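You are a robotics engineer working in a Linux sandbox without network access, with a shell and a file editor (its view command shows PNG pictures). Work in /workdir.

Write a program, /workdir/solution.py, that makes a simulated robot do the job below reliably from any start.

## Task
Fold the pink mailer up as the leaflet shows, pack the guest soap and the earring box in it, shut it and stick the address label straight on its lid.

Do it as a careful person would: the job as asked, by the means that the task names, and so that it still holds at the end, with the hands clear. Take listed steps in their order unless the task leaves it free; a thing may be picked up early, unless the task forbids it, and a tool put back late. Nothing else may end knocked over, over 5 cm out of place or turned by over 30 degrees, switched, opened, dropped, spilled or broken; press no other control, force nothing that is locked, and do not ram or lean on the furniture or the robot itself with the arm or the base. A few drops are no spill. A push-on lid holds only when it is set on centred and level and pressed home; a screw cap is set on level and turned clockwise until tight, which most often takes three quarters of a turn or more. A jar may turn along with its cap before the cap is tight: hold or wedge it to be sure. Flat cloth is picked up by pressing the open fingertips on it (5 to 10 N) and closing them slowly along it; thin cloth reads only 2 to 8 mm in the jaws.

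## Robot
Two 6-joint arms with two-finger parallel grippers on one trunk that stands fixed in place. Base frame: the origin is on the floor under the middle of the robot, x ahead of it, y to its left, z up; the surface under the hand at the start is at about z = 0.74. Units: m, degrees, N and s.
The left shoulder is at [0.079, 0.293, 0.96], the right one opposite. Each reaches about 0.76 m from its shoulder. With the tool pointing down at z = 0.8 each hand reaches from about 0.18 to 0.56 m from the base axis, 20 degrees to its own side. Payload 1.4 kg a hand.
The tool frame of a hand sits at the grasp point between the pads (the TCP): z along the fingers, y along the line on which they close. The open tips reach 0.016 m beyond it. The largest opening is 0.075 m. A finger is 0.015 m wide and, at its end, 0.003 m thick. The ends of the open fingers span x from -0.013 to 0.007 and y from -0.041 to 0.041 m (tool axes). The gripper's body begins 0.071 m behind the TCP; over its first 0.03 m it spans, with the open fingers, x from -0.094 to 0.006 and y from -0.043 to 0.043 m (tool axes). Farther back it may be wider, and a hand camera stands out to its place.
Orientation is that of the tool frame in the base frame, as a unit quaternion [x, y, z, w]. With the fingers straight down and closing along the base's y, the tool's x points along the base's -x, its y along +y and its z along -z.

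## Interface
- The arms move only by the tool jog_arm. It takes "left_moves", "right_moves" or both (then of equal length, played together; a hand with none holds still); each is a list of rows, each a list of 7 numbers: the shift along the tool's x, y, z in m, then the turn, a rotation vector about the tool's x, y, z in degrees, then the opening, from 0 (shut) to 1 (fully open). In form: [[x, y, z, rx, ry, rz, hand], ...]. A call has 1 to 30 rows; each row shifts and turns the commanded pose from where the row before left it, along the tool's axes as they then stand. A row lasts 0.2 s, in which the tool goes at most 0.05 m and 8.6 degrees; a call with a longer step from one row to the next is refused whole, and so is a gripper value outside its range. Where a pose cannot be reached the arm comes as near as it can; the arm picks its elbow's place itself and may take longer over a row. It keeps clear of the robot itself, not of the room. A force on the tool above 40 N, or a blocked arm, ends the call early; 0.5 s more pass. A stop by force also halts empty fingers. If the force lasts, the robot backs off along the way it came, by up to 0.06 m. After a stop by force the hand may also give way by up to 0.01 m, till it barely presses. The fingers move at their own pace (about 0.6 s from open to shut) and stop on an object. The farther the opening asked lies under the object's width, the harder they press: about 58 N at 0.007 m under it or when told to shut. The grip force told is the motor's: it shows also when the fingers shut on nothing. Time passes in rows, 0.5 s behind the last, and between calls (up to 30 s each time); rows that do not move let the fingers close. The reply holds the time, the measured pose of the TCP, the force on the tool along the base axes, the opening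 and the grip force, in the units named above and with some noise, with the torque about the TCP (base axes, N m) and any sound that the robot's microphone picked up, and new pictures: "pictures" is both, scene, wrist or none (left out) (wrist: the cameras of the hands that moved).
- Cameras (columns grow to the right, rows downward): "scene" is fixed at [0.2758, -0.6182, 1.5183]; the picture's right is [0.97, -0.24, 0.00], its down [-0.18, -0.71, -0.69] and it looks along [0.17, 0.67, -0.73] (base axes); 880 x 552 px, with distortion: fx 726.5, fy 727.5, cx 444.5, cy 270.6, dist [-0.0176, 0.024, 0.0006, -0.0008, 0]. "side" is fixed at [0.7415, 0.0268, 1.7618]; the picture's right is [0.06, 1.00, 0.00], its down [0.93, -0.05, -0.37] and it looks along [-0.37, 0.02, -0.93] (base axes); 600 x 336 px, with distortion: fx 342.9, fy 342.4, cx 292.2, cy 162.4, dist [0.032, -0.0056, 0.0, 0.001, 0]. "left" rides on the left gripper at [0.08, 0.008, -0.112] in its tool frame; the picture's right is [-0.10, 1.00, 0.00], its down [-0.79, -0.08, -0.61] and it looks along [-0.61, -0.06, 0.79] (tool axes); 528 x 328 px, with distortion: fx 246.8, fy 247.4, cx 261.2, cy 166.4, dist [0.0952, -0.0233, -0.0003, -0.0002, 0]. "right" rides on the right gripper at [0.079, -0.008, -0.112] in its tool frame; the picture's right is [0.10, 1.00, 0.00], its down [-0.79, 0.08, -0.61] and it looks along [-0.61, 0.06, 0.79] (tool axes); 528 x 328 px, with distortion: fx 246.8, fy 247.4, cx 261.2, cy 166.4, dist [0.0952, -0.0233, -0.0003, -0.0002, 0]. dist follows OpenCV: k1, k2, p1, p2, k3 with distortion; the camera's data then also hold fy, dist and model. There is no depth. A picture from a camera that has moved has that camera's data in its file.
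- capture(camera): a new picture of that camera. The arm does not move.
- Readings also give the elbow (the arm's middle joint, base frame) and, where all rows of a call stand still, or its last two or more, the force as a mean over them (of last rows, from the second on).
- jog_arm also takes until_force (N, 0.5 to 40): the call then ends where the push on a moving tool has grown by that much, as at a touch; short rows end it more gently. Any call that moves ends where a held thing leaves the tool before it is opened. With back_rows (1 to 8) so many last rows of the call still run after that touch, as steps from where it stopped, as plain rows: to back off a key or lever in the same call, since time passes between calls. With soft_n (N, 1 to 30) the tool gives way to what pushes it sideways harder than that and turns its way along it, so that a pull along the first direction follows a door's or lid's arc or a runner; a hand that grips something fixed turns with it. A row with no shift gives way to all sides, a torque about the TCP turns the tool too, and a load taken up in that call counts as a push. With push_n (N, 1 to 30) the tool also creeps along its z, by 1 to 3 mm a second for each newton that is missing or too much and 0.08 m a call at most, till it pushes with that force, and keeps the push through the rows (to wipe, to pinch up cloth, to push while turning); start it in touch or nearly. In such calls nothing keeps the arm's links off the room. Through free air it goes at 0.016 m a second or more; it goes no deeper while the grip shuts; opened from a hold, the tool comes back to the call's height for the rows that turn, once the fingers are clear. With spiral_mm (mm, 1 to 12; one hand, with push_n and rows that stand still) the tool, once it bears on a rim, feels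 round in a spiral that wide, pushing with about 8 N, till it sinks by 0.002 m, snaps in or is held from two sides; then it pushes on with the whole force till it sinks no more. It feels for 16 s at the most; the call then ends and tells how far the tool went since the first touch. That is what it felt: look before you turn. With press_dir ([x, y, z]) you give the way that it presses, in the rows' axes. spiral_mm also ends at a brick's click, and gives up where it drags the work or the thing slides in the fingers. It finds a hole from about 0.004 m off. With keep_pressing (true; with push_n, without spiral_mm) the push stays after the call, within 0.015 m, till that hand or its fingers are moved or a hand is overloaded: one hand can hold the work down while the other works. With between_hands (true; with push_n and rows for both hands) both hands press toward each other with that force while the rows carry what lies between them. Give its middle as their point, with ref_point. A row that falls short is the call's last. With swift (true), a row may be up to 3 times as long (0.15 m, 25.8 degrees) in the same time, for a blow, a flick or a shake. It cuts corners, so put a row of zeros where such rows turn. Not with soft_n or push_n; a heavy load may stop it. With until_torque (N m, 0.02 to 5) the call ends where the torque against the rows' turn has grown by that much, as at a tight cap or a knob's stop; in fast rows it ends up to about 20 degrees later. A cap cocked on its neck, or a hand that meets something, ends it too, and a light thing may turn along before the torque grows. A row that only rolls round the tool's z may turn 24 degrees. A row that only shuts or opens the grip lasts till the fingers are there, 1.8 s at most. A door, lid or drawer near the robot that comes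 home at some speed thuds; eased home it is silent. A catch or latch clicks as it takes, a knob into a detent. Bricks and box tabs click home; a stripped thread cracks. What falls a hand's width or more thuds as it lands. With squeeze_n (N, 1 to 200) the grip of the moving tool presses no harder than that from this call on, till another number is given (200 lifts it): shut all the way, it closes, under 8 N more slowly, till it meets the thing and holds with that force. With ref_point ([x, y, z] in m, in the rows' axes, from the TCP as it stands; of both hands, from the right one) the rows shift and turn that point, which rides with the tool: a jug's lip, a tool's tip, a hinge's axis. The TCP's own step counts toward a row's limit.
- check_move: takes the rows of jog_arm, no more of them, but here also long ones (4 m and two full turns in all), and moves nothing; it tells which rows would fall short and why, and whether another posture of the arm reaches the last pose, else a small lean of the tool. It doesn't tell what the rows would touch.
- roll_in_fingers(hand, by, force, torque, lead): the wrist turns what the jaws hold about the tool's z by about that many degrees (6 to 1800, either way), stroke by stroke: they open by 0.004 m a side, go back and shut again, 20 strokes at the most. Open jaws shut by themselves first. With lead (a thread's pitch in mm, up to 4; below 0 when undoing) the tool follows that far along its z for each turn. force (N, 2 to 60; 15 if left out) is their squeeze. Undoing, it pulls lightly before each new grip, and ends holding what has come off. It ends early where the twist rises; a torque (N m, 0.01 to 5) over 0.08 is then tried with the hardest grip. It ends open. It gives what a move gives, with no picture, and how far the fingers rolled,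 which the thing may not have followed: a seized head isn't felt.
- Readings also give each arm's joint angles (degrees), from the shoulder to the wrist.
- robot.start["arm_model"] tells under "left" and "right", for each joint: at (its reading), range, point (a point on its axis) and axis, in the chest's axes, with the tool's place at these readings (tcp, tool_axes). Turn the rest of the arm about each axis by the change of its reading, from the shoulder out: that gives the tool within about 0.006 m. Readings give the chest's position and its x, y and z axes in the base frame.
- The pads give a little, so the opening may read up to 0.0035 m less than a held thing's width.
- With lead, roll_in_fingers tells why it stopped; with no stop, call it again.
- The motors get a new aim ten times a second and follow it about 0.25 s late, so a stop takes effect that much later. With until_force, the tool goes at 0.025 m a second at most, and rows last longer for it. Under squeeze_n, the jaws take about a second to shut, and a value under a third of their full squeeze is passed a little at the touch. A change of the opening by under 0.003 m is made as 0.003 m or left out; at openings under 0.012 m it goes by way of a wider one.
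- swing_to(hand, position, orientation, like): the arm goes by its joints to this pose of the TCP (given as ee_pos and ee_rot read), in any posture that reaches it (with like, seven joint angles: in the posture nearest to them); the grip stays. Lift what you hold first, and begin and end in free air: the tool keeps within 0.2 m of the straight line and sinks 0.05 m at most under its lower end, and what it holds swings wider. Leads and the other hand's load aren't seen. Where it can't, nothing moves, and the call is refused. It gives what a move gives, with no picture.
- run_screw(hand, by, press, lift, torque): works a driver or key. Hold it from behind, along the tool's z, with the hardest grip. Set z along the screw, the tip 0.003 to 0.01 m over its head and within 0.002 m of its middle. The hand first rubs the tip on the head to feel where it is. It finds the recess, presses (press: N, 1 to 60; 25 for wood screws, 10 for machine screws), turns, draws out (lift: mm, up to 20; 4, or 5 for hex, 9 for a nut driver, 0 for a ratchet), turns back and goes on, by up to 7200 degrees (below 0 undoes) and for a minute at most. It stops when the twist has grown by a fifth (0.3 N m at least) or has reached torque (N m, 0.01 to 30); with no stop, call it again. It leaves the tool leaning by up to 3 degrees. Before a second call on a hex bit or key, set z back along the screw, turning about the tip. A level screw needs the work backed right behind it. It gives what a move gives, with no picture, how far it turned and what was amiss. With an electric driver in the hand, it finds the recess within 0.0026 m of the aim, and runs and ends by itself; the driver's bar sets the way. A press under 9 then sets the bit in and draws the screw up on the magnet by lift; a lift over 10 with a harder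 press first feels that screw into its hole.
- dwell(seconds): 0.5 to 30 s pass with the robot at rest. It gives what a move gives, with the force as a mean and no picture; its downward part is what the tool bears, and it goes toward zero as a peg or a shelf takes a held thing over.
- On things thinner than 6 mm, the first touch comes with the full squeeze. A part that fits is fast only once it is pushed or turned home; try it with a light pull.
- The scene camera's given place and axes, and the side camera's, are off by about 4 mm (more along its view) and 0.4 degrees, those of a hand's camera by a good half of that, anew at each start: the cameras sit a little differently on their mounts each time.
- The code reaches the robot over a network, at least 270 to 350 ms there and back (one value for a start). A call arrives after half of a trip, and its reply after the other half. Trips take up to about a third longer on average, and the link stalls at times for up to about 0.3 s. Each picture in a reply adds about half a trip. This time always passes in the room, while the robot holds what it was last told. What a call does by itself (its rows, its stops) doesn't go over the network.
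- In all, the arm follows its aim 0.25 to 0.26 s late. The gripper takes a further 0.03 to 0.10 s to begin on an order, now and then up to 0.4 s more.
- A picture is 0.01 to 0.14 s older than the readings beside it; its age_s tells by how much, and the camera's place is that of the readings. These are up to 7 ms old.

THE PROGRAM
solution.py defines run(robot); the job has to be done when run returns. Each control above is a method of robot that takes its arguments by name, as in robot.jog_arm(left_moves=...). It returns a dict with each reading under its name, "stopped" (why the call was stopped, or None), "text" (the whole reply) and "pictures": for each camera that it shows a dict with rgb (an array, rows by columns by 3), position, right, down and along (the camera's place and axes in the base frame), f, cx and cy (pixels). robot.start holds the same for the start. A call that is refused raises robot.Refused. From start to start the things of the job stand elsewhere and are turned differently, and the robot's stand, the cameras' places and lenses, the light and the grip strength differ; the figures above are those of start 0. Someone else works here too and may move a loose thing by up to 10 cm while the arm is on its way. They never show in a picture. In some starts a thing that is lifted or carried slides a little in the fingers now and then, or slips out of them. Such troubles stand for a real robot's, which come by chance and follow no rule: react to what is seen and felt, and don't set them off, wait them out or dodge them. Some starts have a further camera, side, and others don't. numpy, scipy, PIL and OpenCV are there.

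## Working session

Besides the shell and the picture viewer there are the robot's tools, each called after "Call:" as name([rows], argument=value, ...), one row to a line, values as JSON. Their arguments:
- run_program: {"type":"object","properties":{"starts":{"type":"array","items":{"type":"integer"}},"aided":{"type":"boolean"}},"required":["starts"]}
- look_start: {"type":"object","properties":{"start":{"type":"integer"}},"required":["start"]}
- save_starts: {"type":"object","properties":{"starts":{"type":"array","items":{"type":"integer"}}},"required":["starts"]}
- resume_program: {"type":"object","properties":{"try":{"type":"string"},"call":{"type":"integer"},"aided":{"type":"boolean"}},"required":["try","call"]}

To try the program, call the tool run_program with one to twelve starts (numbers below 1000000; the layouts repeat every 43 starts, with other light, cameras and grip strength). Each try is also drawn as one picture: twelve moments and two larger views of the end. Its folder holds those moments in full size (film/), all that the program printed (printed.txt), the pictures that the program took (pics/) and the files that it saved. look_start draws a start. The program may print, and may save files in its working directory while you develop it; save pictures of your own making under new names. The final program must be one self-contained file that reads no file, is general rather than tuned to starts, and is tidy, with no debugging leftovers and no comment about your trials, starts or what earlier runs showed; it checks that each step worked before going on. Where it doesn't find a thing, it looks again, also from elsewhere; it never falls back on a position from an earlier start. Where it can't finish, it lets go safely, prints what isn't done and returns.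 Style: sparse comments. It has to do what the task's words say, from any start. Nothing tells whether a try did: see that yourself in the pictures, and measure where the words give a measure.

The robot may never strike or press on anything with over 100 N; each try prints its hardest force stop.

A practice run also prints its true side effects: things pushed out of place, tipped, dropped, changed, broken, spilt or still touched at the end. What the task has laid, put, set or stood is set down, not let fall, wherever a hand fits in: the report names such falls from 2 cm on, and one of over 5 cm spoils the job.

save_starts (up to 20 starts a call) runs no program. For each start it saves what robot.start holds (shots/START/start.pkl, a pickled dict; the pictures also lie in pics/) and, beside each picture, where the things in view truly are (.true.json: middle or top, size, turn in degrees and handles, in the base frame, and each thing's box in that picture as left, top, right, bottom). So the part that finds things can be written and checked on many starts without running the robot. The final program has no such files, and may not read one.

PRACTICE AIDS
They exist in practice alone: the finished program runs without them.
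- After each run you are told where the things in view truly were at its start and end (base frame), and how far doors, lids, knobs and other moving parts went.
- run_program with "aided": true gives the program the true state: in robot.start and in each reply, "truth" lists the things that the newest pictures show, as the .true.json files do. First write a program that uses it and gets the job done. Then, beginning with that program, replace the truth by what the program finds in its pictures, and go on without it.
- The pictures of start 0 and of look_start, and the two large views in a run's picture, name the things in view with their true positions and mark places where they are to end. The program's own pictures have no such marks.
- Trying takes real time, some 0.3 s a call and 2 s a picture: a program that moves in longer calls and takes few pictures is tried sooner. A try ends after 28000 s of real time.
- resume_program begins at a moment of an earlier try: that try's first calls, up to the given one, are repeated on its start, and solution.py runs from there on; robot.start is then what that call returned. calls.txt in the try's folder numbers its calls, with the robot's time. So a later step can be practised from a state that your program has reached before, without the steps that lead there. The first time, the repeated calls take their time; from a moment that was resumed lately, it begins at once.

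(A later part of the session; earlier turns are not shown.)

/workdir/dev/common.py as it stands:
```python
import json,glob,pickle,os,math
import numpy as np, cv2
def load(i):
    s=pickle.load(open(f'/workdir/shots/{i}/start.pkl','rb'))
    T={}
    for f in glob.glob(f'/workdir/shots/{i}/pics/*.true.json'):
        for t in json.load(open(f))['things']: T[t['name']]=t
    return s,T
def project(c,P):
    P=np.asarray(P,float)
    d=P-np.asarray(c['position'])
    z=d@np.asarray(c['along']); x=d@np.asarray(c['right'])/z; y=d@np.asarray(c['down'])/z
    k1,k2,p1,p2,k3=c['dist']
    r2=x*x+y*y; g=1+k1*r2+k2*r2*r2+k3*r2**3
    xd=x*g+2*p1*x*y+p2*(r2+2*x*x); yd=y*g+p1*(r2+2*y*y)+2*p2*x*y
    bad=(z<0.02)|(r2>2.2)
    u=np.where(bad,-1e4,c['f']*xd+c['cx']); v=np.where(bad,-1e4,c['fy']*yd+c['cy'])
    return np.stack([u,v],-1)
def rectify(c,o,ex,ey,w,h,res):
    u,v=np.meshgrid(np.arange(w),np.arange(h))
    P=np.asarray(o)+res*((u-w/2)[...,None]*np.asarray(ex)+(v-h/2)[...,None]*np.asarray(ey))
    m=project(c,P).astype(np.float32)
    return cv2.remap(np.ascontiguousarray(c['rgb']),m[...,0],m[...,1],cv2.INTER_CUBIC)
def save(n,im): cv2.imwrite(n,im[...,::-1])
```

```bash
cd /workdir; python3 dev/show.py 066_start274 'take_label|lay_label|smooth' | sed 's/soap([^)]*) //; s/box([^)]*) //' | cut -c1-330 | head -60; grep -E "TROUBLE|FAILED|Error|label fit" runs/066_start274/log.txt | cut -c1-200
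```

```text
== 066_start274

252 784s take_label:1354 l[-253 212 172] F[-1 -1 1] w75 r[230 -396 146] F[-2 0 1] w0 M(5,-5,-2) B=91 F=89 L=91 LBE=90 LFE=90 LI=104 LT=75 LW=90 LWg=102 RBE=90 RFE=90 RI=86 RT=94 RW=90 RWg=103 T=88 | find label 0.88 [-4 -3  0]
253 788s take_label:1362 r[215 -446 84] F[0 1 2] w24 M(5,-5,-2) 
254 790s take_label:1363 r[234 -418 87] F[1 -1 0] w24 M(5,-5,-2) 
255 792s take_label:1366 r[237 -420 87] F[-3 2 2] w24 M(5,-5,-2) 
256 794s take_label:1368 r[240 -422 87] F[-2 2 1] w0 M(5,-5,-2) 
257 797s take_label:1369 r[241 -423 92] F[3 -1 -1] w0 M(5,-5,-2) 
258 800s take_label:1371 r[253 -420 109] F[-1 1 -1] w0 M(5,-5,-2) 
259 803s take_label:1374 r[239 -422 139] F[0 2 -1] w0 M(5,-5,-2) 
260 806s lay_label:1381 l[-202 141 196] F[0 0 -1] w0 M(5,-5,-2) 
263 813s lay_label:1385 r[51 -18 93] F[-1 -3 3] w0 M(7,-7,-2) 
264 815s lay_label:1386 r[51 -18 77] F[-2 -2 3] w0 M(7,-7,-2) 
265 818s lay_label:1390 l[-5 17 107] F[-2 -1 1] w0 M(7,-7,-2) 
266 820s lay_label:1391 l[-10 20 63] F[-5 0 7] w0 M(7,-7,-2) 
267 822s lay_label:1392 r[52 -17 78] F[0 1 -4] w10 M(7,-7,-2) 
268 825s lay_label:1394 r[60 -47 79] F[1 3 -3] w10 M(7,-7,-2) 
269 827s lay_label:1396 l[-4 20 85] F[0 0 -2] w0 M(7,-7,-2) 
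270 830s lay_label:1397 l[-249 209 171] F[3 3 0] w75 M(7,-7,-2) 
271 832s lay_label:1398 r[66 -57 110] F[1 2 -4] w10 M(7,-7,-2) 
273 840s smooth_label:1401 r[164 -308 176] F[-1 -1 1] w75 M(5,-5,-2) 
274 847s smooth_label:1408 l[52 -4 70] F[-9 2 0] w0 M(5,-5,-2) 
275 854s smooth_label:1408 l[-5 -1 73] F[1 0 -3] w0 M(5,-5,-2) 
276 857s smooth_label:1408 l[25 -2 114] F[-1 0 -3] w0 M(5,-5,-2) 
278 864s take_label:1354 l[-254 211 171] F[0 1 2] w75 r[234 -388 146] F[-4 -2 1] w0 M(6,-5,-2)  | find label 0.87 [-4 -2  0]
279 869s take_label:1362 r[217 -447 86] F[0 0 2] w24 M(6,-5,-2) 
280 871s take_label:1363 r[235 -419 89] F[-3 1 1] w24 M(6,-5,-2) 
281 873s take_label:1366 r[238 -420 86] F[-3 1 1] w24 M(6,-5,-2) 
282 875s take_label:1368 r[239 -420 87] F[-1 0 1] w0 M(6,-5,-2) 
283 878s take_label:1369 r[243 -423 91] F[1 -1 -1] w0 M(6,-5,-2) 
284 880s take_label:1371 r[256 -419 109] F[1 -1 0] w0 M(6,-5,-2) 
285 883s take_label:1374 r[240 -421 140] F[-3 2 1] w0 M(6,-5,-2) 
286 887s lay_label:1381 l[-204 141 195] F[-1 -2 -2] w0 M(6,-5,-2) 
289 894s lay_label:1385 r[50 -19 94] F[-1 -1 2] w0 M(7,-7,-2) 
290 896s lay_label:1386 r[50 -18 78] F[0 -1 3] w0 M(7,-7,-2) 
291 898s lay_label:1390 l[-4 19 107] F[-1 0 1] w0 M(7,-7,-2) 
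292 901s lay_label:1391 l[-9 22 63] F[-6 -2 6] w0 M(7,-7,-2) 
293 903s lay_label:1392 r[51 -18 78] F[0 0 0] w10 M(7,-7,-2) 
294 905s lay_label:1394 r[62 -46 80] F[1 2 -3] w10 M(7,-7,-2) 
295 907s lay_label:1396 l[-5 21 86] F[1 1 -2] w0 M(7,-7,-2) 
296 911s lay_label:1397 l[-252 212 169] F[2 2 0] w75 M(7,-7,-2) 
297 912s lay_label:1398 r[66 -58 110] F[2 4 -3] w10 M(7,-7,-2) 
299 921s smooth_label:1401 r[163 -308 176] F[-1 -1 1] w75 M(6,-5,-2) 
300 928s smooth_label:1408 l[49 -2 66] F[8 1 -1] w0 M(6,-5,-2) 
301 935s smooth_label:1408 l[-5 -1 74] F[2 -1 -2] w0 M(6,-5,-2) 
302 938s smooth_label:1408 l[26 -1 112] F[-1 -1 -2] w0 M(6,-5,-2) 
304 945s take_label:1354 l[-254 214 174] F[0 -1 1] w75 r[235 -388 145] F[-4 -1 0] w0 M(6,-5,-2)  | find label 0.86 [-4 -2  0]
305 950s take_label:1362 r[218 -447 86] F[0 0 2] w24 M(6,-5,-2) 
306 952s take_label:1363 r[236 -417 88] F[-3 0 1] w24 M(6,-5,-2) 
307 954s take_label:1366 r[239 -418 86] F[-3 0 2] w24 M(6,-5,-2) 
308 956s take_label:1368 r[240 -419 87] F[1 0 1] w0 M(6,-5,-2) 
309 959s take_label:1369 r[245 -422 92] F[2 -1 -1] w0 M(6,-5,-2) 
310 961s take_label:1371 r[256 -419 109] F[0 -1 -3] w0 M(6,-5,-2) 
311 964s take_label:1374 r[241 -420 140] F[-2 3 1] w0 M(6,-5,-2) 
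312 968s lay_label:1381 l[-205 140 196] F[2 2 1] w0 M(6,-5,-2) 
315 975s lay_label:1385 r[50 -19 92] F[-1 -3 3] w0 M(7,-7,-2) 
316 977s lay_label:1386 r[50 -18 77] F[0 -3 3] w0 M(7,-7,-2) 
317 980s lay_label:1390 l[-4 18 109] F[0 0 2] w0 M(7,-7,-2) 
318 982s lay_label:1391 l[-9 21 63] F[0 -1 6] w0 M(7,-7,-2) 
319 984s lay_label:1392 r[51 -16 80] F[1 1 -3] w10 M(7,-7,-2) 
TROUBLE the front wall did not come up ['fold_front:445']
   label fit None true [ 226.8 -389.6  -58.8]
   label fit None true [ 227.6 -388.9  -58.6]
   label fit None true [ 227.3 -389.   -58.6]
TROUBLE apply label failed: it did not take ['label:1426', 'until:1227']
## FAILED label
   label fit None true [ 226.9 -388.8  -58.7]
   label fit None true [ 227.6 -388.8  -58.6]
   label fit None true [ 227.  -388.9  -58.7]
   label fit None true [ 228.5 -388.1  -58.5]
TROUBLE apply label failed: it did not take ['label:1426', 'until:1227']
## FAILED label
```

```bash
cd /workdir; cat dev/first.py; cat dev/show.py; cat dev/harness.py | head -90
```

```text
"dev top level: dry runs, and hybrid runs in which vision is logged against the truth"
import job,warnings; warnings.simplefilter("ignore")
from job import *
from harness import *
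RNG=np.random.default_rng(int(os.environ['PERTURB'])*1000+int(sys.argv[1])) if os.environ.get('PERTURB') else None
fake=lambda j:isinstance(j.robot.rb,Fake)
TRUE={'label':'address label'}
def true_state(t,A):
    c=1000*np.array(t['centre']); A=dict(A)
    rock=t['tilt'] if t['tilt']>2 and c[2]>743.5 else 0; A['base']=rock
    if 'back' in A: A['back']-=rock
    return flat_pose(c[0],c[1],t['yaw'])@pose((0,-51.5*(1-cos(rock)),0)),A
class Dev:
    bias=np.eye(4); HELP=True
    def note(j,e):
        j.robot.say('TROUBLE',str(e)[:110],[f'{x.name}:{x.lineno}' for x in traceback.extract_tb(e.__traceback__)][1:5]); return e
    def truth(j,n):
        n=TRUE.get(n,n); t=j.robot.O.get(n) or common.load(startno()%43)[1][n]
        return j.bias@flat_pose(1000*t['centre'][0],1000*t['centre'][1],t['yaw'])@pose(R=rot(Z*90*(n=='guest soap')))
    def calibrate(j):
        ok=super().calibrate()
        if fake(j):
            if RNG:
                for h in HANDS: j.arms[h].error=RNG.normal(0,1,6)*(0.7,0.7,0.7,3,1.5,2)
            return True
        t=j.robot.fresh.get('pink mailer')
        if t: j.bias=j.M@inv(true_state(t,{})[0]); j.robot.say('   calibrated',ok,'bias',offset(inv(true_state(t,{})[0])@j.M)[[0,1,2,5]],*[j.arms[h].error for h in HANDS])
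        return ok
    def locate(j,*unsure,free=False):
        if fake(j):
            j.loose|=set(unsure)
            if RNG and free and j.work is not None:
                moved=not np.allclose(j.M,getattr(j,'lastM',j.M)); d=RNG.normal(0,1,3)*((9,9,3) if moved else (3.5,3.5,1.3))
                j.lastM=j.M=j.M@flat_pose(*d)@pose(-TABLE*Z)
            return
        before=dict(j.angles); t0=time.process_time(); err=None
        j.share=0
        try: j.share=super().locate(*unsure,free=free)
        except Trouble as e: err=e
        p=j.robot; t=p.fresh.get('pink mailer'); out=f"   see{'F' if free else ''} {j.share:.2f} {time.process_time()-t0:.1f}s"
        A=truth_of({'truth':p.fresh.values()})[1]
        if t:
            M,A=true_state(t,A); M=j.bias@M; d=offset(inv(M)@j.M)[[0,1,5]]; out+=f' {np.round(d).astype(int)}'
            if j.HELP and (np.hypot(*d[:2])>9 or abs(d[2])>5): j.M=M; out+=' HELPED'; err=None
        else: A.pop('back',0)
        for n,a in A.items():
            e=j.angles[n]-a
            if abs(e)>(4 if n in('back','lid','front') else 8):
                out+=f" {short(n) if n!='base' else 'R'}:{j.angles[n]:.0f}/{a:.0f}"
                if j.HELP and abs(e)>20 and (n in unsure or free and n in j.loose) and n!='base' and 'top' not in n and 'inner' not in n: j.angles[n]=a; out+='HELPED'
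        p.say(out); p.sights.append(dict(n=p.n,before=before,unsure=unsure,free=free,M=j.M,angles=dict(j.angles)))
        if err: raise err
    def seek(j,name,views,guess=None):
        if fake(j): return j.truth(name)
        return super().seek(name,views,guess)
    def inside(j,name):
        d=(inv(j.M)@(j.things[name] if fake(j) else j.truth(name)))[:2,3]; true=tuple(d) if (abs(d)<(70,36)).all() else None
        if fake(j): return true
        r=super().inside(name)
        if j.HELP and (bool(r)!=bool(true) or r and np.linalg.norm(d-r)>9): j.robot.say('   inside HELPED',r,true); j.things[name]=turned_like(j.truth(name),j.M,name); return true
        return r
    def label_fit(j):
        if fake(j): return (0,0,0)
        r=super().label_fit(); j.robot.say('   label fit',r and np.array(r),'true',offset(inv(j.M@LABEL_PLACE)@turned_like(j.truth('label'),j.M,'label'))[[0,1,5]]); return r
def spy(j):
    old=job.find_block
    def find(views,kind,size,base,centre,half,*a):
        if fake(j): return 0.9,(j.feeder if kind=='label' else j.things[kind])
        s,P=old(views,kind,size,base,centre,half,*a); T=j.truth(kind)
        j.robot.say(f'   find {kind.split()[-1]} {s:.2f}',np.round(offset(inv(T)@turned_like(P,T,kind))[[0,1,5]]).astype(int)); return s,P
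    job.find_block=find
def faked(cls):
    "in dry runs the ops are taken to work"
    cls.sight=lambda *a,**k:True; cls.balance=lambda *a:0; cls.look=lambda j,h:View(j.robot.start['pictures']['scene'])
    cls.holds=lambda *a:1; cls.chase=lambda *a:0; cls.lag=lambda *a:0
    Stroke.rebase=lambda s,t=0:s; Stroke.stay=lambda s:0; Stroke.touched=lambda s,h:0; Stroke.reached=lambda s:s.p
    def wide(n,w):
        old=getattr(cls,n)
        def g(j,*a):
            j.width=lambda h:w(*a)
            try: return old(j,*a)
            finally: j.__dict__.pop('width',None)
        g.__name__=n; setattr(cls,n,g)
    wide('put',lambda n,*a:SIZES[n][0]); wide('fold_wing',lambda *a:6); wide('shut_lid',lambda *a:30)
    ot=cls.take_label
    def tl(j,*R):
        Stroke.reached=lambda s:s.p+12*Z*(s.force[2]>8)
        try: return ot(j,*R)
        finally: Stroke.reached=lambda s:s.p
    cls.take_label=tl
    op=cls.pin_wall
    def pw(j,h):
        Stroke.reached=lambda s:s.p+5*Z
        try: return op(j,h)
        finally: Stroke.reached=lambda s:s.p
    cls.pin_wall=pw
    oh=cls.haul
    def haul(j,g,*S):
        keep=[(s.p,s.R) for s in S]; oh(j,g,*S)
        for s,k in zip(S,keep): s.p,s.R=k
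    cls.haul=haul
    ol=cls.lock_side
    def lock(j,st,*a): ol(j,st,*a); j.locked.add(st.hand)
    cls.lock_side=lock
    of=cls.fold_front
    def ff(j,h): of(j,h); j.angles.update(base=15,back=0)
    ff.__name__='fold_front'; cls.fold_front=ff
STAGES=['prepare','arrange','make_creases','make_walls','fill','shut','label']
def script(j,frm=0,to=7):
    if fake(j) and not hasattr(type(j),'isfaked'): faked(type(j)); type(j).isfaked=1
    spy(j)
    fails=0
    for n in STAGES[frm:to]:
        j.robot.force=n in getattr(j,'FORCE',())
        while True:
            try:
                if fails and j.feeder is not None: j.clear(*j.loose)
                getattr(j,n)(); break
            except Trouble as e:
                j.note(e); j.robot.say('## FAILED',n); fails+=1
                if fails>1: return j.give_up()
        j.robot.say('##','labelled' if n=='label' else n,f"{j.reply['clock']:.0f}s",j.M[:2,3],round(yaw_of(j.M)),*([j.edge,j.leaflet[:2,3]] if n=='prepare' else [j.work[:2,3]] if n=='arrange' else []))
"show.py RUN [from-to | regex]: log lines with only the angles that changed"
import sys,glob,re
arg=sys.argv[2] if len(sys.argv)>2 else '0-9999'; rng=re.fullmatch(r'(\d+)-(\d+)',arg)
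for d in sorted(glob.glob(f'/workdir/runs/{sys.argv[1]}*')):
    print('==',d.split('/')[-1]); last={}; cur={}; n=0; on=False
    for l in open(d+'/log.txt'):
        l=l.rstrip(); cur.update(re.findall(r' ([A-Za-z]{1,3})=(-?\d+)',l))
        if re.match(r'\d+ \d+s',l):
            n=int(l.split()[0]); ch={k:v for k,v in sorted(cur.items()) if abs(int(v)-int(last.get(k,0)))>1}
            l=re.sub(r' [A-Za-z]{1,3}=-?\d+','',l); l=re.sub(r'(-?\d+\.\d?)(?=[ \]])',lambda m:str(round(float(m.group(1)))),l); l=re.sub(r' +\]',']',re.sub(r'\[ +','[',re.sub(' +',' ',l)))
            if 'retreat' in l: l=re.sub(r' [lr]\[-?(1[7-9]|20)\d -?\d+ [12]\d\d\] F\[[^\]]*\] w\d+','',l)
            l=l.replace('(right hand): the force on the tool passed its limit','R').replace('(left hand): the force on the tool passed its limit','L')+' '+' '.join(f'{k}={v}' for k,v in ch.items())
            on=int(rng[1])<=n<=int(rng[2]) if rng else bool(re.search(arg,l))
            if ' look:' in l and not ch: continue
            if on: print('\n'+l[:230],end=''); last.update(ch)
            elif rng: last.update(ch)
        elif l.startswith('  '):
            if on or not rng and re.search(arg,l): print(' |'+l[2:150],end='')
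        elif on: print('\n'+l[:100],end='')
    print()
"dev only: logging proxy, offline stand-in, clearance model"
import sys,os,time,pickle,glob,traceback; sys.path.insert(0,'/workdir/dev')
from core import *
import common
np.set_printoptions(suppress=True,precision=1,linewidth=220)
AB={'front wall':'front','back wall':'back','lid':'lid','tuck flap':'tuck'}
for h in HANDS:
    for a,b in (('front ear','front ear'),('back ear','back ear'),('lid wing','wing'),('outer wall','wall'),('wall top','top'),('inner wall','inner')): AB[f'{h} {a}']=f'{h} {b}'
short=lambda n:(''.join(w[0] for w in n.split()).upper()+('g' if 'wing' in n else '')) if ' ' in n else n[0].upper()
def startno():
    m=re.search(r'start(\d+)',os.getcwd()); return int(m.group(1)) if m else 20
def truth_of(r):
    A={};M=None;O={}
    for t in r.get('truth') or []:
        n=t['name']
        if n=='pink mailer': M=t
        elif n.startswith('pink mailer ') and 'now' in t: A[AB.get(n[12:],n[12:])]=t['now']
        else: O[n]=t
    return M,A,O
def capsules(arm,q,gap):
    T,P,ax=arm.chain(q); C=[]; g=gap/2
    t=lambda *p:at(T,p)
    for s in (1,-1):
        C+=[('tip',t(-1,s*(g+2),12),t(-8,s*(g+4),-12),4),('finger',t(-8,s*(g+5),-15),t(-15,s*(g+10),-62),13),('finger',t(-18,s*(g+4),-15),t(-62,s*(g+8),-66),10)]
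        C+=[('body',t(-16,s*24,-93),t(-72,s*24,-93),24)]
    C+=[('cam',t(80,0,-112),t(88,0,-124),20),('stalk',t(0,0,-125),t(80,0,-122),8),('motor',t(-43,0,-115),P[5],33),('j5',P[5],P[4],36),('j4',P[4],P[3],38),('fore',P[3],P[2],36),('upper',P[2],P[1],40)]
    return C
def segd(a,b,c,d):
    s=np.linspace(0,1,12)[:,None]; P=a+(b-a)*s; e=d-c; u=np.clip((P-c)@e/(e@e+1e-9),0,1); return np.linalg.norm(P-c-u[:,None]*e,axis=1).min()
def clearance(arms,q,gap):
    L,R=[capsules(arms[h],q[h],gap[h]) for h in HANDS]
    A,B=[np.array([[c[1],c[2]] for c in C]) for C in (L,R)]; ra,rb=[np.array([c[3] for c in C]) for C in (L,R)]
    P=A[:,None,:1]+(A[:,None,1:]-A[:,None,:1])*np.linspace(0,1,12)[:,None]; c=B[None,:,:1]; e=B[None,:,1:]-c
    u=np.clip(((P-c)*e).sum(-1,keepdims=True)/((e*e).sum(-1,keepdims=True)+1e-9),0,1); D=np.linalg.norm(P-c-u*e,axis=-1).min(-1)-ra[:,None]-rb
    lk=np.array([c[0] in('j4','j5','fore','motor') for c in L]); D=D-10*(lk[:,None]&lk)
    i,k=np.unravel_index(D.argmin(),D.shape); best=(round(D[i,k]),L[i][0],R[k][0])
    for h in HANDS: best=min(best,(round(arms[h].room(q[h]))+25,h,'BASE'))
    return best
def room_gap(arms,q,gap,j):
    best=(999,'','')
    if getattr(j,'feeder',None) is None or any(f.name=='take_label' for f in traceback.extract_stack()): return best
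    for h in HANDS:
        for n,a,b,r in capsules(arms[h],q[h],gap[h]):
            if h=='left' and n in('upper','fore'): continue
            P=a+(b-a)*np.linspace(0,1,8)[:,None]; Fp=at(inv(j.feeder),P); L=at(inv(j.leaflet),P)
            d=np.linalg.norm(np.maximum(abs(Fp-(0,41,0))-(60,68,75),0),axis=1).min()-r
            best=min(best,(round(d)+12,h+n,'FEEDER'))
            d=np.linalg.norm(np.maximum(np.c_[abs(L[:,0])-200,(0.35*L[:,2]-L[:,1])/1.06,L[:,2]-290],0),axis=1).min()-r
            best=min(best,(round(d)+12,h+n,'LEAF'))
    return best
class Proxy:
    def __init__(s,robot,n0=0):
        s.rb=robot; s.start=robot.start; s.Refused=robot.Refused; s.n=n0; s.log=[]; s.f=open('log.txt','w'); s.job=None; s.t0=time.time(); s.M=None; s.A={}; s.O=truth_of(robot.start)[2]; s.seen={}; s.last=robot.start; s.states={}; s.fresh={}; s.force=False; s.sights=[]
        s.log.append(dict(robot.start,n=n0,tag='start',M=None))
    def say(s,*a): print(*a,file=s.f,flush=True)
    def __getattr__(s,name):
        def call(**k):
            s.snap()
            strip=s.force and name=='jog_arm' and k.get('pictures')=='none'
            if strip: k['pictures']='wrist'
            r=getattr(s.rb,name)(**k); s.n+=1
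            if name!='capture': s.fresh={}
            s.fresh.update({t['name']:t for t in r.get('truth') or []})
            s.note(name,r,k); r=dict(r); r['pictures']={} if strip else dict(r.get('pictures') or {}); return r
        return call
    def snap(s):
        j=s.job
        if j is not None:
            try: s.states[s.n]=pickle.dumps({k:v for k,v in j.__dict__.items() if k not in('robot','reply')})
            except Exception as e: pass
    def note(s,name,r,k):
        st=[f for f in traceback.extract_stack() if not f.filename.endswith('harness.py') and f.name not in('play','move','<module>','run','<lambda>','view','_run_code','_run_module_code','run_path','_run_module_as_main')]
        tag=f'{st[-1].name}:{st[-1].lineno}' if st else ''
        if 'left_ee_pos' in r: s.last=r
        M,A,O=truth_of(r); s.A.update(A); j=s.job; out=[f"{s.n} {s.last['clock']:.0f}s {tag}"]; Mj=getattr(j,'M',None)
        if j is not None and Mj is not None and name!='capture':
            keep=j.reply; j.reply=s.last
            for h in HANDS:
                if h+'_moves' in k or name!='jog_arm':
                    out.append(f"{h[0]}{at(inv(Mj)@j.tool(h),TIP)} F{np.round(Mj[:3,:3].T@np.array(s.last[h+'_contact_force'])).astype(int)} w{j.width(h):.1f}")
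            j.reply=keep
        if M is not None and Mj is not None:
            d=inv(Mj)@flat_pose(1000*M['centre'][0],1000*M['centre'][1],M['yaw']); out.append(f"M({d[0,3]:.0f},{d[1,3]:.0f},{yaw_of(d):.0f}"+(f",t{M['tilt']})" if M['tilt'] else ')'))
        s.O.update(O)
        for n,t in O.items():
            if n in('guest soap','earring box','address label','label feeder') and Mj is not None:
                d=inv(Mj)@getattr(j,'bias',np.eye(4))@pose(1000*np.array(t['centre']),rot(Z*t['yaw'])); w=f"{n.split()[-1]}({d[0,3]:.0f},{d[1,3]:.0f},{d[2,3]:.0f},{yaw_of(d):.0f},t{t['tilt']})"
                key=(tuple(np.round(t['centre'],3)),round(t['yaw']),t['tilt'])
                if s.seen.setdefault(n,key)!=key: out.append(w); s.seen[n]=key
        out.append(' '.join(f"{short(n)}={v:.0f}" for n,v in sorted(A.items())))
```

```bash
cd /workdir; ls runs/066_start274/pics | sed -n '1,400p' | tr '\n' ' ' | tail -c 1500; echo; grep -E "^(25[2-9]|26[0-9]) " runs/066_start274/log.txt | cut -c1-200; python3 dev/show.py 066_start292 'take_label|lay_label' | sed 's/soap([^)]*) //; s/box([^)]*) //' | cut -c1-200 | head -50
```

```text
 254_right.png 255_right.json 255_right.png 256_left.json 256_left.png 258_left.json 258_left.png 259_right.json 259_right.png 260_left.json 260_left.png 260_right.json 260_right.png 261_left.json 261_left.png 261_right.json 261_right.png 262_left.json 262_left.png 263_right.json 263_right.png 264_left.json 264_left.png 265_right.json 265_right.png 266_left.json 266_left.png 267_left.json 267_left.png 267_right.json 267_right.png 268_left.json 268_left.png 268_right.json 268_right.png 269_right.json 269_right.png 270_right.json 270_right.png 271_left.json 271_left.png 273_right.json 273_right.png 275_left.json 275_left.png 276_right.json 276_right.png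 277_left.json 277_left.png 277_right.json 277_right.png 278_left.json 278_left.png 278_right.json 278_right.png 279_left.json 279_left.png 279_right.json 279_right.png 281_left.json 281_left.png 282_right.json 282_right.png 283_left.json 283_left.png 283_right.json 283_right.png 285_left.json 285_left.png 285_right.json 285_right.png 286_left.json 286_left.png 286_right.json 286_right.png 287_left.json 287_left.png 287_right.json 287_right.png 289_left.json 289_left.png 289_right.json 289_right.png 290_left.json 290_left.png 290_right.json 290_right.png 291_left.json 291_left.png 291_right.json 291_right.png 293_left.json 293_left.png 293_right.json 293_right.png 294_left.json 294_left.png 294_right.json 294_right.png 295_left.json 295_left.png 295_right.json 295_right.png 296_left.json 296_left.png 296_right.json 296_right.png 
252 784s take_label:1354 l[-253.3  212.   171.8] F[-1 -1  1] w74.9 r[ 230.5 -395.6  145.7] F[-2  0  1] w0.0 M(5,-5,-2) B=91 F=89 LBE=90 LFE=90 LI=104 LT=75 LW=90 LWg=102 L=91 T=88
253 788s take_label:1362 r[ 214.6 -445.5   84.4] F[0 1 2] w24.1 M(5,-5,-2) B=91 F=89 LBE=90 LFE=90 LI=104 LT=75 LW=90 LWg=102 L=91 T=88
254 790s take_label:1363 r[ 234.1 -418.1   87.1] F[ 1 -1  0] w24.1 M(5,-5,-2) B=91 F=89 LBE=90 LFE=90 LI=104 LT=75 LW=90 LWg=102 L=91 T=88
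255 792s take_label:1366 r[ 237.2 -420.2   86.6] F[-3  2  2] w24.1 M(5,-5,-2) B=91 F=89 LBE=90 LFE=90 LI=104 LT=75 LW=90 LWg=102 L=91 T=88
256 794s take_label:1368 r[ 239.7 -421.5   87.3] F[-2  2  1] w0.0 M(5,-5,-2) B=91 F=89 LBE=90 LFE=90 LI=104 LT=75 LW=90 LWg=102 L=91 T=88
257 797s take_label:1369 r[ 241.1 -423.1   92.2] F[ 3 -1 -1] w0.0 M(5,-5,-2) B=91 F=89 LBE=90 LFE=90 LI=104 LT=75 LW=90 LWg=102 L=91 T=88
258 800s take_label:1371 r[ 253.3 -419.6  109.4] F[-1  1 -1] w0.0 M(5,-5,-2) B=91 F=89 LBE=90 LFE=90 LI=104 LT=75 LW=90 LWg=102 L=91 T=88
259 803s take_label:1374 r[ 238.8 -421.7  139.2] F[ 0  2 -1] w0.0 M(5,-5,-2) B=91 F=89 LBE=90 LFE=90 LI=104 LT=75 LW=90 LWg=102 L=91 T=88
260 806s lay_label:1381 l[-201.9  141.1  196.3] F[ 0  0 -1] w0.0 M(5,-5,-2) B=91 F=89 LBE=90 LFE=90 LI=104 LT=75 LW=90 LWg=102 L=91 T=88
261 810s watch:250 r[ 49.5 -16.6 125.3] F[-1  0  3] w0.0 M(5,-5,-2) B=91 F=89 LT=75 L=91 RBE=90 RFE=90 RI=86 RT=94 RW=90 RWg=103 T=88
262 810s look:934 M(5,-5,-2) B=91 F=89 LT=75 L=91 RBE=90 RFE=90 RI=86 RT=94 RW=90 RWg=103 T=88
263 813s lay_label:1385 r[ 50.6 -17.8  92.7] F[-1 -3  3] w0.0 M(7,-7,-2) B=91 F=89 LWg=102 L=91 RBE=90 RFE=90 RI=86 RT=94 RW=90 RWg=103 T=88
264 815s lay_label:1386 r[ 50.9 -17.5  77.2] F[-2 -2  3] w0.0 M(7,-7,-2) B=91 F=89 LWg=102 L=91 RBE=90 RFE=90 RI=86 RT=94 RW=90 RWg=103 T=88
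265 818s lay_label:1390 l[ -4.7  17.3 107.4] F[-2 -1  1] w0.0 M(7,-7,-2) B=91 F=89 LT=75 L=91 RBE=90 RFE=90 RI=86 RT=94 RW=90 RWg=103 T=88
266 820s lay_label:1391 l[-9.7 19.8 62.9] F[-5  0  7] w0.0 M(7,-7,-2) B=91 F=89 LT=75 LWg=102 L=92 RFE=90 RI=86 RT=94 RW=90 RWg=103 T=88
267 822s lay_label:1392 r[ 51.5 -17.2  78.2] F[ 0  1 -4] w10.1 M(7,-7,-2) B=91 F=89 LT=75 LWg=102 L=92 RFE=90 RI=86 RT=94 RW=90 RWg=103 T=88
268 825s lay_label:1394 r[ 60.5 -46.9  78.6] F[ 1  3 -3] w10.1 M(7,-7,-2) B=91 F=89 LT=75 LWg=102 L=92 RFE=90 RI=86 RT=94 RW=90 RWg=103 T=88
269 827s lay_label:1396 l[-4.3 20.4 85.1] F[ 0  0 -2] w0.0 M(7,-7,-2) B=91 F=89 LT=75 LWg=102 L=92 RFE=90 RI=86 RT=94 RW=90 RWg=103 T=88
== 066_start292

266 854s take_label:1354 l[-312 120 172] F[0 0 1] w75 r[266 -233 143] F[0 0 2] w0 M(11,3,-1) B=91 F=89 L=92 LBE=90 LFE=90 LI=96 LT=83 LW=90 LWg=102 RBE=90 RFE=90 RI=86 RT=94 RW=90 RWg=103 T=91 | find 
267 858s take_label:1362 r[274 -296 82] F[-2 -1 2] w24 M(11,3,-1) 
268 860s take_label:1363 r[275 -262 85] F[1 0 1] w24 M(11,3,-1) 
269 862s take_label:1366 r[275 -262 84] F[-3 -1 1] w24 M(11,3,-1) label(273,-229,73,-47,t0) 
270 864s take_label:1368 r[275 -262 84] F[0 0 0] w0 M(11,3,-1) label(273,-229,74,-47,t0) 
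271 867s take_label:1369 r[277 -259 87] F[1 -1 0] w0 M(11,3,-1) 
272 870s take_label:1371 r[282 -250 100] F[0 0 -4] w0 M(11,3,-1) 
273 872s take_label:1374 r[279 -262 137] F[-4 1 0] w0 M(11,3,-1) 
274 876s lay_label:1381 l[-240 67 195] F[0 0 0] w0 M(11,3,-1) T=88
277 882s lay_label:1385 r[50 -21 89] F[1 -1 3] w0 M(12,3,-0) 
278 884s lay_label:1386 r[50 -21 74] F[0 -1 2] w0 M(12,3,-0) 
279 887s lay_label:1390 l[-5 21 106] F[-5 -3 0] w0 M(12,3,-0) 
280 890s lay_label:1391 l[-8 20 64] F[2 3 10] w0 M(12,3,-0) 
281 892s lay_label:1392 r[49 -21 76] F[0 2 -5] w10 M(12,3,-0) 
282 894s lay_label:1394 r[68 -45 76] F[-1 1 -4] w10 M(12,3,-0) 
283 896s lay_label:1396 l[-4 21 85] F[0 0 -3] w0 M(12,3,-0) 
284 899s lay_label:1397 l[-311 119 170] F[1 4 1] w75 M(12,3,-0) 
285 901s lay_label:1398 r[75 -56 108] F[1 1 -3] w10 M(12,3,-0) 
292 934s take_label:1354 l[-312 120 171] F[-1 0 1] w75 r[269 -231 142] F[0 2 1] w0 M(11,3,-1)  | find label 0.86 [0 2 0]
293 939s take_label:1362 r[275 -295 81] F[2 0 0] w24 M(11,3,-1) 
294 941s take_label:1363 r[275 -261 84] F[3 -1 -1] w24 M(11,3,-1) label(273,-229,77,-47,t0) 
295 942s take_label:1366 r[277 -262 85] F[-3 0 1] w24 M(11,3,-1) 
296 945s take_label:1368 r[277 -261 86] F[-4 -3 8] w0 M(11,3,-1) label(275,-226,83,-47,t0) 
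297 948s take_label:1369 r[275 -258 90] F[-1 -1 0] w0 M(11,3,-1) label(275,-225,88,-47,t0) 
298 950s take_label:1371 r[275 -256 95] F[-3 -2 -3] w0 M(11,3,-1) label(275,-225,90,-47,t8) 
299 954s take_label:1366 r[278 -263 86] F[-3 0 1] w24 M(11,3,-1) label(273,-229,78,-47,t0) 
300 956s take_label:1368 r[279 -262 87] F[-1 1 0] w0 M(11,3,-1) label(275,-226,83,-47,t0) 
301 959s take_label:1369 r[276 -259 91] F[1 1 -2] w0 M(11,3,-1) label(275,-225,89,-47,t1) 
302 962s take_label:1371 r[282 -249 106] F[0 0 -2] w0 M(11,3,-1) label(285,-215,96,-52,t19) 
303 964s take_label:1374 r[280 -262 136] F[-4 2 0] w0 M(11,3,-1) label(269,-234,113,-44,t58) 
304 968s lay_label:1381 l[-240 67 194] F[0 -1 -3] w0 M(11,3,-1) label(269,-234,115,-44,t58) 
307 974s lay_label:1385 r[50 -21 88] F[0 -1 2] w0 M(12,3,-0) label(22,5,75,0,t21) 
308 976s lay_label:1386 r[50 -21 74] F[0 -2 3] w0 M(12,3,-0) label(22,6,68,-1,t3) 
309 979s lay_label:1390 l[-5 20 107] F[-1 0 1] w0 M(12,3,-0) label(23,7,68,-1,t3) 
310 982s lay_label:1391 l[-8 21 65] F[0 1 9] w0 M(12,3,-0) label(23,7,67,-1,t4) 
311 984s lay_label:1392 r[50 -20 76] F[2 3 -3] w10 M(12,3,-0) label(23,6,65,-1,t3) 
312 986s lay_label:1394 r[68 -45 77] F[1 2 -4] w10 M(12,3,-0) label(23,6,61,-1,t3) 
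313 988s lay_label:1396 l[-4 22 86] F[1 0 -3] w0 M(12,3,-0) label(23,6,62,-1,t3) 
314 991s lay_label:1397 l[-312 117 167] F[1 4 1] w75 M(12,3,-0) 
315 993s lay_label:1398 r[75 -56 107] F[0 2 -5] w10 M(12,3,-0) 
```

```bash
cd /workdir; sed -n 1,100p dev/job.py
```

```text
from core import *

FEEDER, LID = 75.0, 64.0
PACK_LEAN = 32
# Width between the jaws, length and height; and places in the mailer.
SIZES = {"guest soap": (45, 70, 18), "earring box": (50, 50, 18), "label": (90, 66, 0)}
PACKING = {"guest soap": (-33, 10, 0), "earring box": (31, 8, 0)}
LID_FLAPS = ("tuck", "left wing", "right wing")


def dotted(*corners):
    return panel_rim(list(corners), 15, 0)[:, 0]


# Places on the flat blank for the fingertips that slide it.
PADS = np.array([(s * x, y, CARD) for s in (-1, 1) for x, y in (
    (196, 24), (196, -24), (130, 24), (130, -24), (113, -78), (113, 78), (108, 165), (50, -82), (45, 238), (55, 185), (55, 82), (55, 0))])
LABEL_PLACE = pose(20 * X)
BOX_RIM = dotted(*rectangle(95, 53))
LEAFLET = [(-190, -25, 0), (190, -25, 0), (190, 110, 300), (-190, 110, 300)]

# For each part of the work: where the blank or a low part of a hand comes, the least x that leaves
# the hands room before the robot's base, and the mailer's turn.
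CREASING = np.r_[OUTLINE[::3, 0], dotted((135, -120), (280, -110), (297, -20), (285, 40), (205, 115), (135, 128))], 345, 0
ROLLING = dotted((135, -160), (262, -160), (262, -15), (245, 25), (222, 54), (135, 54)), 390, 0
CLOSING = dotted((93, -52), (240, 30), (235, 70), (200, 88), (93, 88)), 395, -5


class Stroke:
    """Rows for one hand, laid out in the mailer's frame as the path of one fingertip."""

    def __init__(self, rig, hand, R, side=(0, 0, 0), gap=0.0, frame=None):
        self.rig, self.hand, self.frame = rig, hand, frame
        self.finger = np.sign(np.round(R[:, 1] @ side, 3))
        self.p, self.R, self.gap, self.force = None, R, gap, np.zeros(3)
        self.path, self.gaps, self.forces = [], [], []
        self.floor, self.moment = rig.floor[hand], np.zeros(3)

    @property
    def M(self):
        return self.rig.M if self.frame is None else self.frame

    def tip(self, R, gap):
        return vec(np.clip(-1 - 30 * R[2, 0], -5, 4.5), self.finger * gap / 2, 16)

    def pose(self, p, R, gap):
        return placed(self.M, p + self.floor * Z, R, self.tip(R, gap))

    def add(self, rows):
        self.path += rows
        self.gaps += [self.gap] * len(rows)
        self.forces += [self.force] * len(rows)
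        return self

    def arrive(self, p, height=90, step=25.0):
        gap, self.gap, self.p = self.gap, self.rig.gap[self.hand], np.asarray(p, float)
        self.add(self.rig.rise(self.hand, TABLE + height, step))
        self.gap = gap
        start = self.path[-1] if self.path else None
        return self.add(self.rig.cross(self.hand, self.pose(p, self.R, gap), TABLE + height, step, start))

    def to(self, p=None, R=None, gap=None, force=(0, 0, 0), step=12.0, rows=1, moment=(0, 0, 0)):
        p = self.p if p is None else np.asarray(p, float)
        R, gap = self.R if R is None else R, self.gap if gap is None else gap
        p0, R0, gap0, force0, moment0, turn = self.p, self.R, self.gap, self.force, self.moment, rotvec(R @ self.R.T)
        sizes = np.linalg.norm(p - p0) / step, np.linalg.norm(turn) / 7, abs(gap - gap0) / 20, rows
        arm, near = self.rig.arms[self.hand], self.rig.joints(self.hand)
        bend = arm.joints_near(self.pose(p, R, gap), near, TIP) - arm.joints_near(self.pose(p0, R0, gap0), near, TIP)
        count = int(np.ceil(max(*sizes, abs(bend[:4]).max() / max(4, step / 3)) - 1e-6))
        for s in np.arange(1, count + 1) / count:
            self.p, self.R = p0 + s * (p - p0), rot(s * turn) @ R0
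            self.gap, self.force = gap0 + s * (gap - gap0), force0 + s * (force - force0)
            self.moment, axes = moment0 + s * (moment - moment0), self.M[:3, :3]
            T = self.rig.command(self.hand, self.pose(self.p, self.R, self.gap),
                                 axes @ self.force, self.tip(self.R, self.gap), axes @ self.moment)
            self.add(self.rig.line(self.hand, [T], 45, 8.4, self.path[-1] if self.path else None))
        return self

    def reached(self):
        return at(inv(self.M) @ self.rig.tool(self.hand), self.tip(self.R, self.gap)) - self.floor * Z

    def touched(self, height):
        """Takes heights from here on from the surface that the fingertip presses on."""
        error = self.reached()[2] - height
        self.floor, self.p = self.floor + error, self.p - error * Z
        sunk = 0.19 * (-self.force[2] - 10)
        self.rig.floor[self.hand] = np.clip((self.rig.floor[self.hand] + self.floor + sunk) / 2, -6, 6)

    def stay(self):
        """Goes on from where the fingertip now is."""
        self.p = self.reached() * (1, 1, 0) + self.p * Z

    def rebase(self, turned=False):
        self.R = self.M[:3, :3].T @ self.rig.tool(self.hand)[:3, :3] if turned else self.R
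        self.p = self.reached()
        return self

    def by(self, d, **how):
        return self.to(self.p + d, **how)
```

```bash
cd /workdir; cat dev/pics.py; python3 dev/pics.py 066_start292 268:r 269:r 270:r 271:r 272:r 273:r 294:r 295:r 296:r 297:r 302:r 303:r s=0.75; cp out/a.png out/a292.png; python3 dev/pics.py 066_start274 252:r 253:r 254:r 255:r 256:r 257:r 258:r 259:r 261:r s=0.9
```

```text
"pics.py RUN n:cam n:cam ... [s=scale] [w=cols]"
import sys,pickle,numpy as np,cv2
L={e['n']:e for e in pickle.load(open(f'/workdir/runs/{sys.argv[1]}/log.pkl','rb'))}; o=dict(a.split('=') for a in sys.argv[2:] if '=' in a); sc=float(o.get('s',1)); ims=[]
for a in sys.argv[2:]:
    if '=' in a: continue
    n,c=a.split(':'); c={'l':'left','r':'right','s':'scene','d':'side'}[c]; p=L[int(n)]['pictures'].get(c)
    im=np.zeros((328,528,3),np.uint8) if p is None else np.ascontiguousarray(p['rgb']); im=cv2.resize(im,(int(528*sc),int(328*sc)),interpolation=cv2.INTER_CUBIC if sc>1 else cv2.INTER_AREA); cv2.putText(im,a,(4,14),0,.5,(255,255,0),1); ims.append(im)
W=int(o.get('w',3)); ims+=[ims[0]*0]*(-len(ims)%W); cv2.imwrite('/workdir/out/a.png',np.vstack([np.hstack(ims[i:i+W]) for i in range(0,len(ims),W)])[...,::-1])
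```

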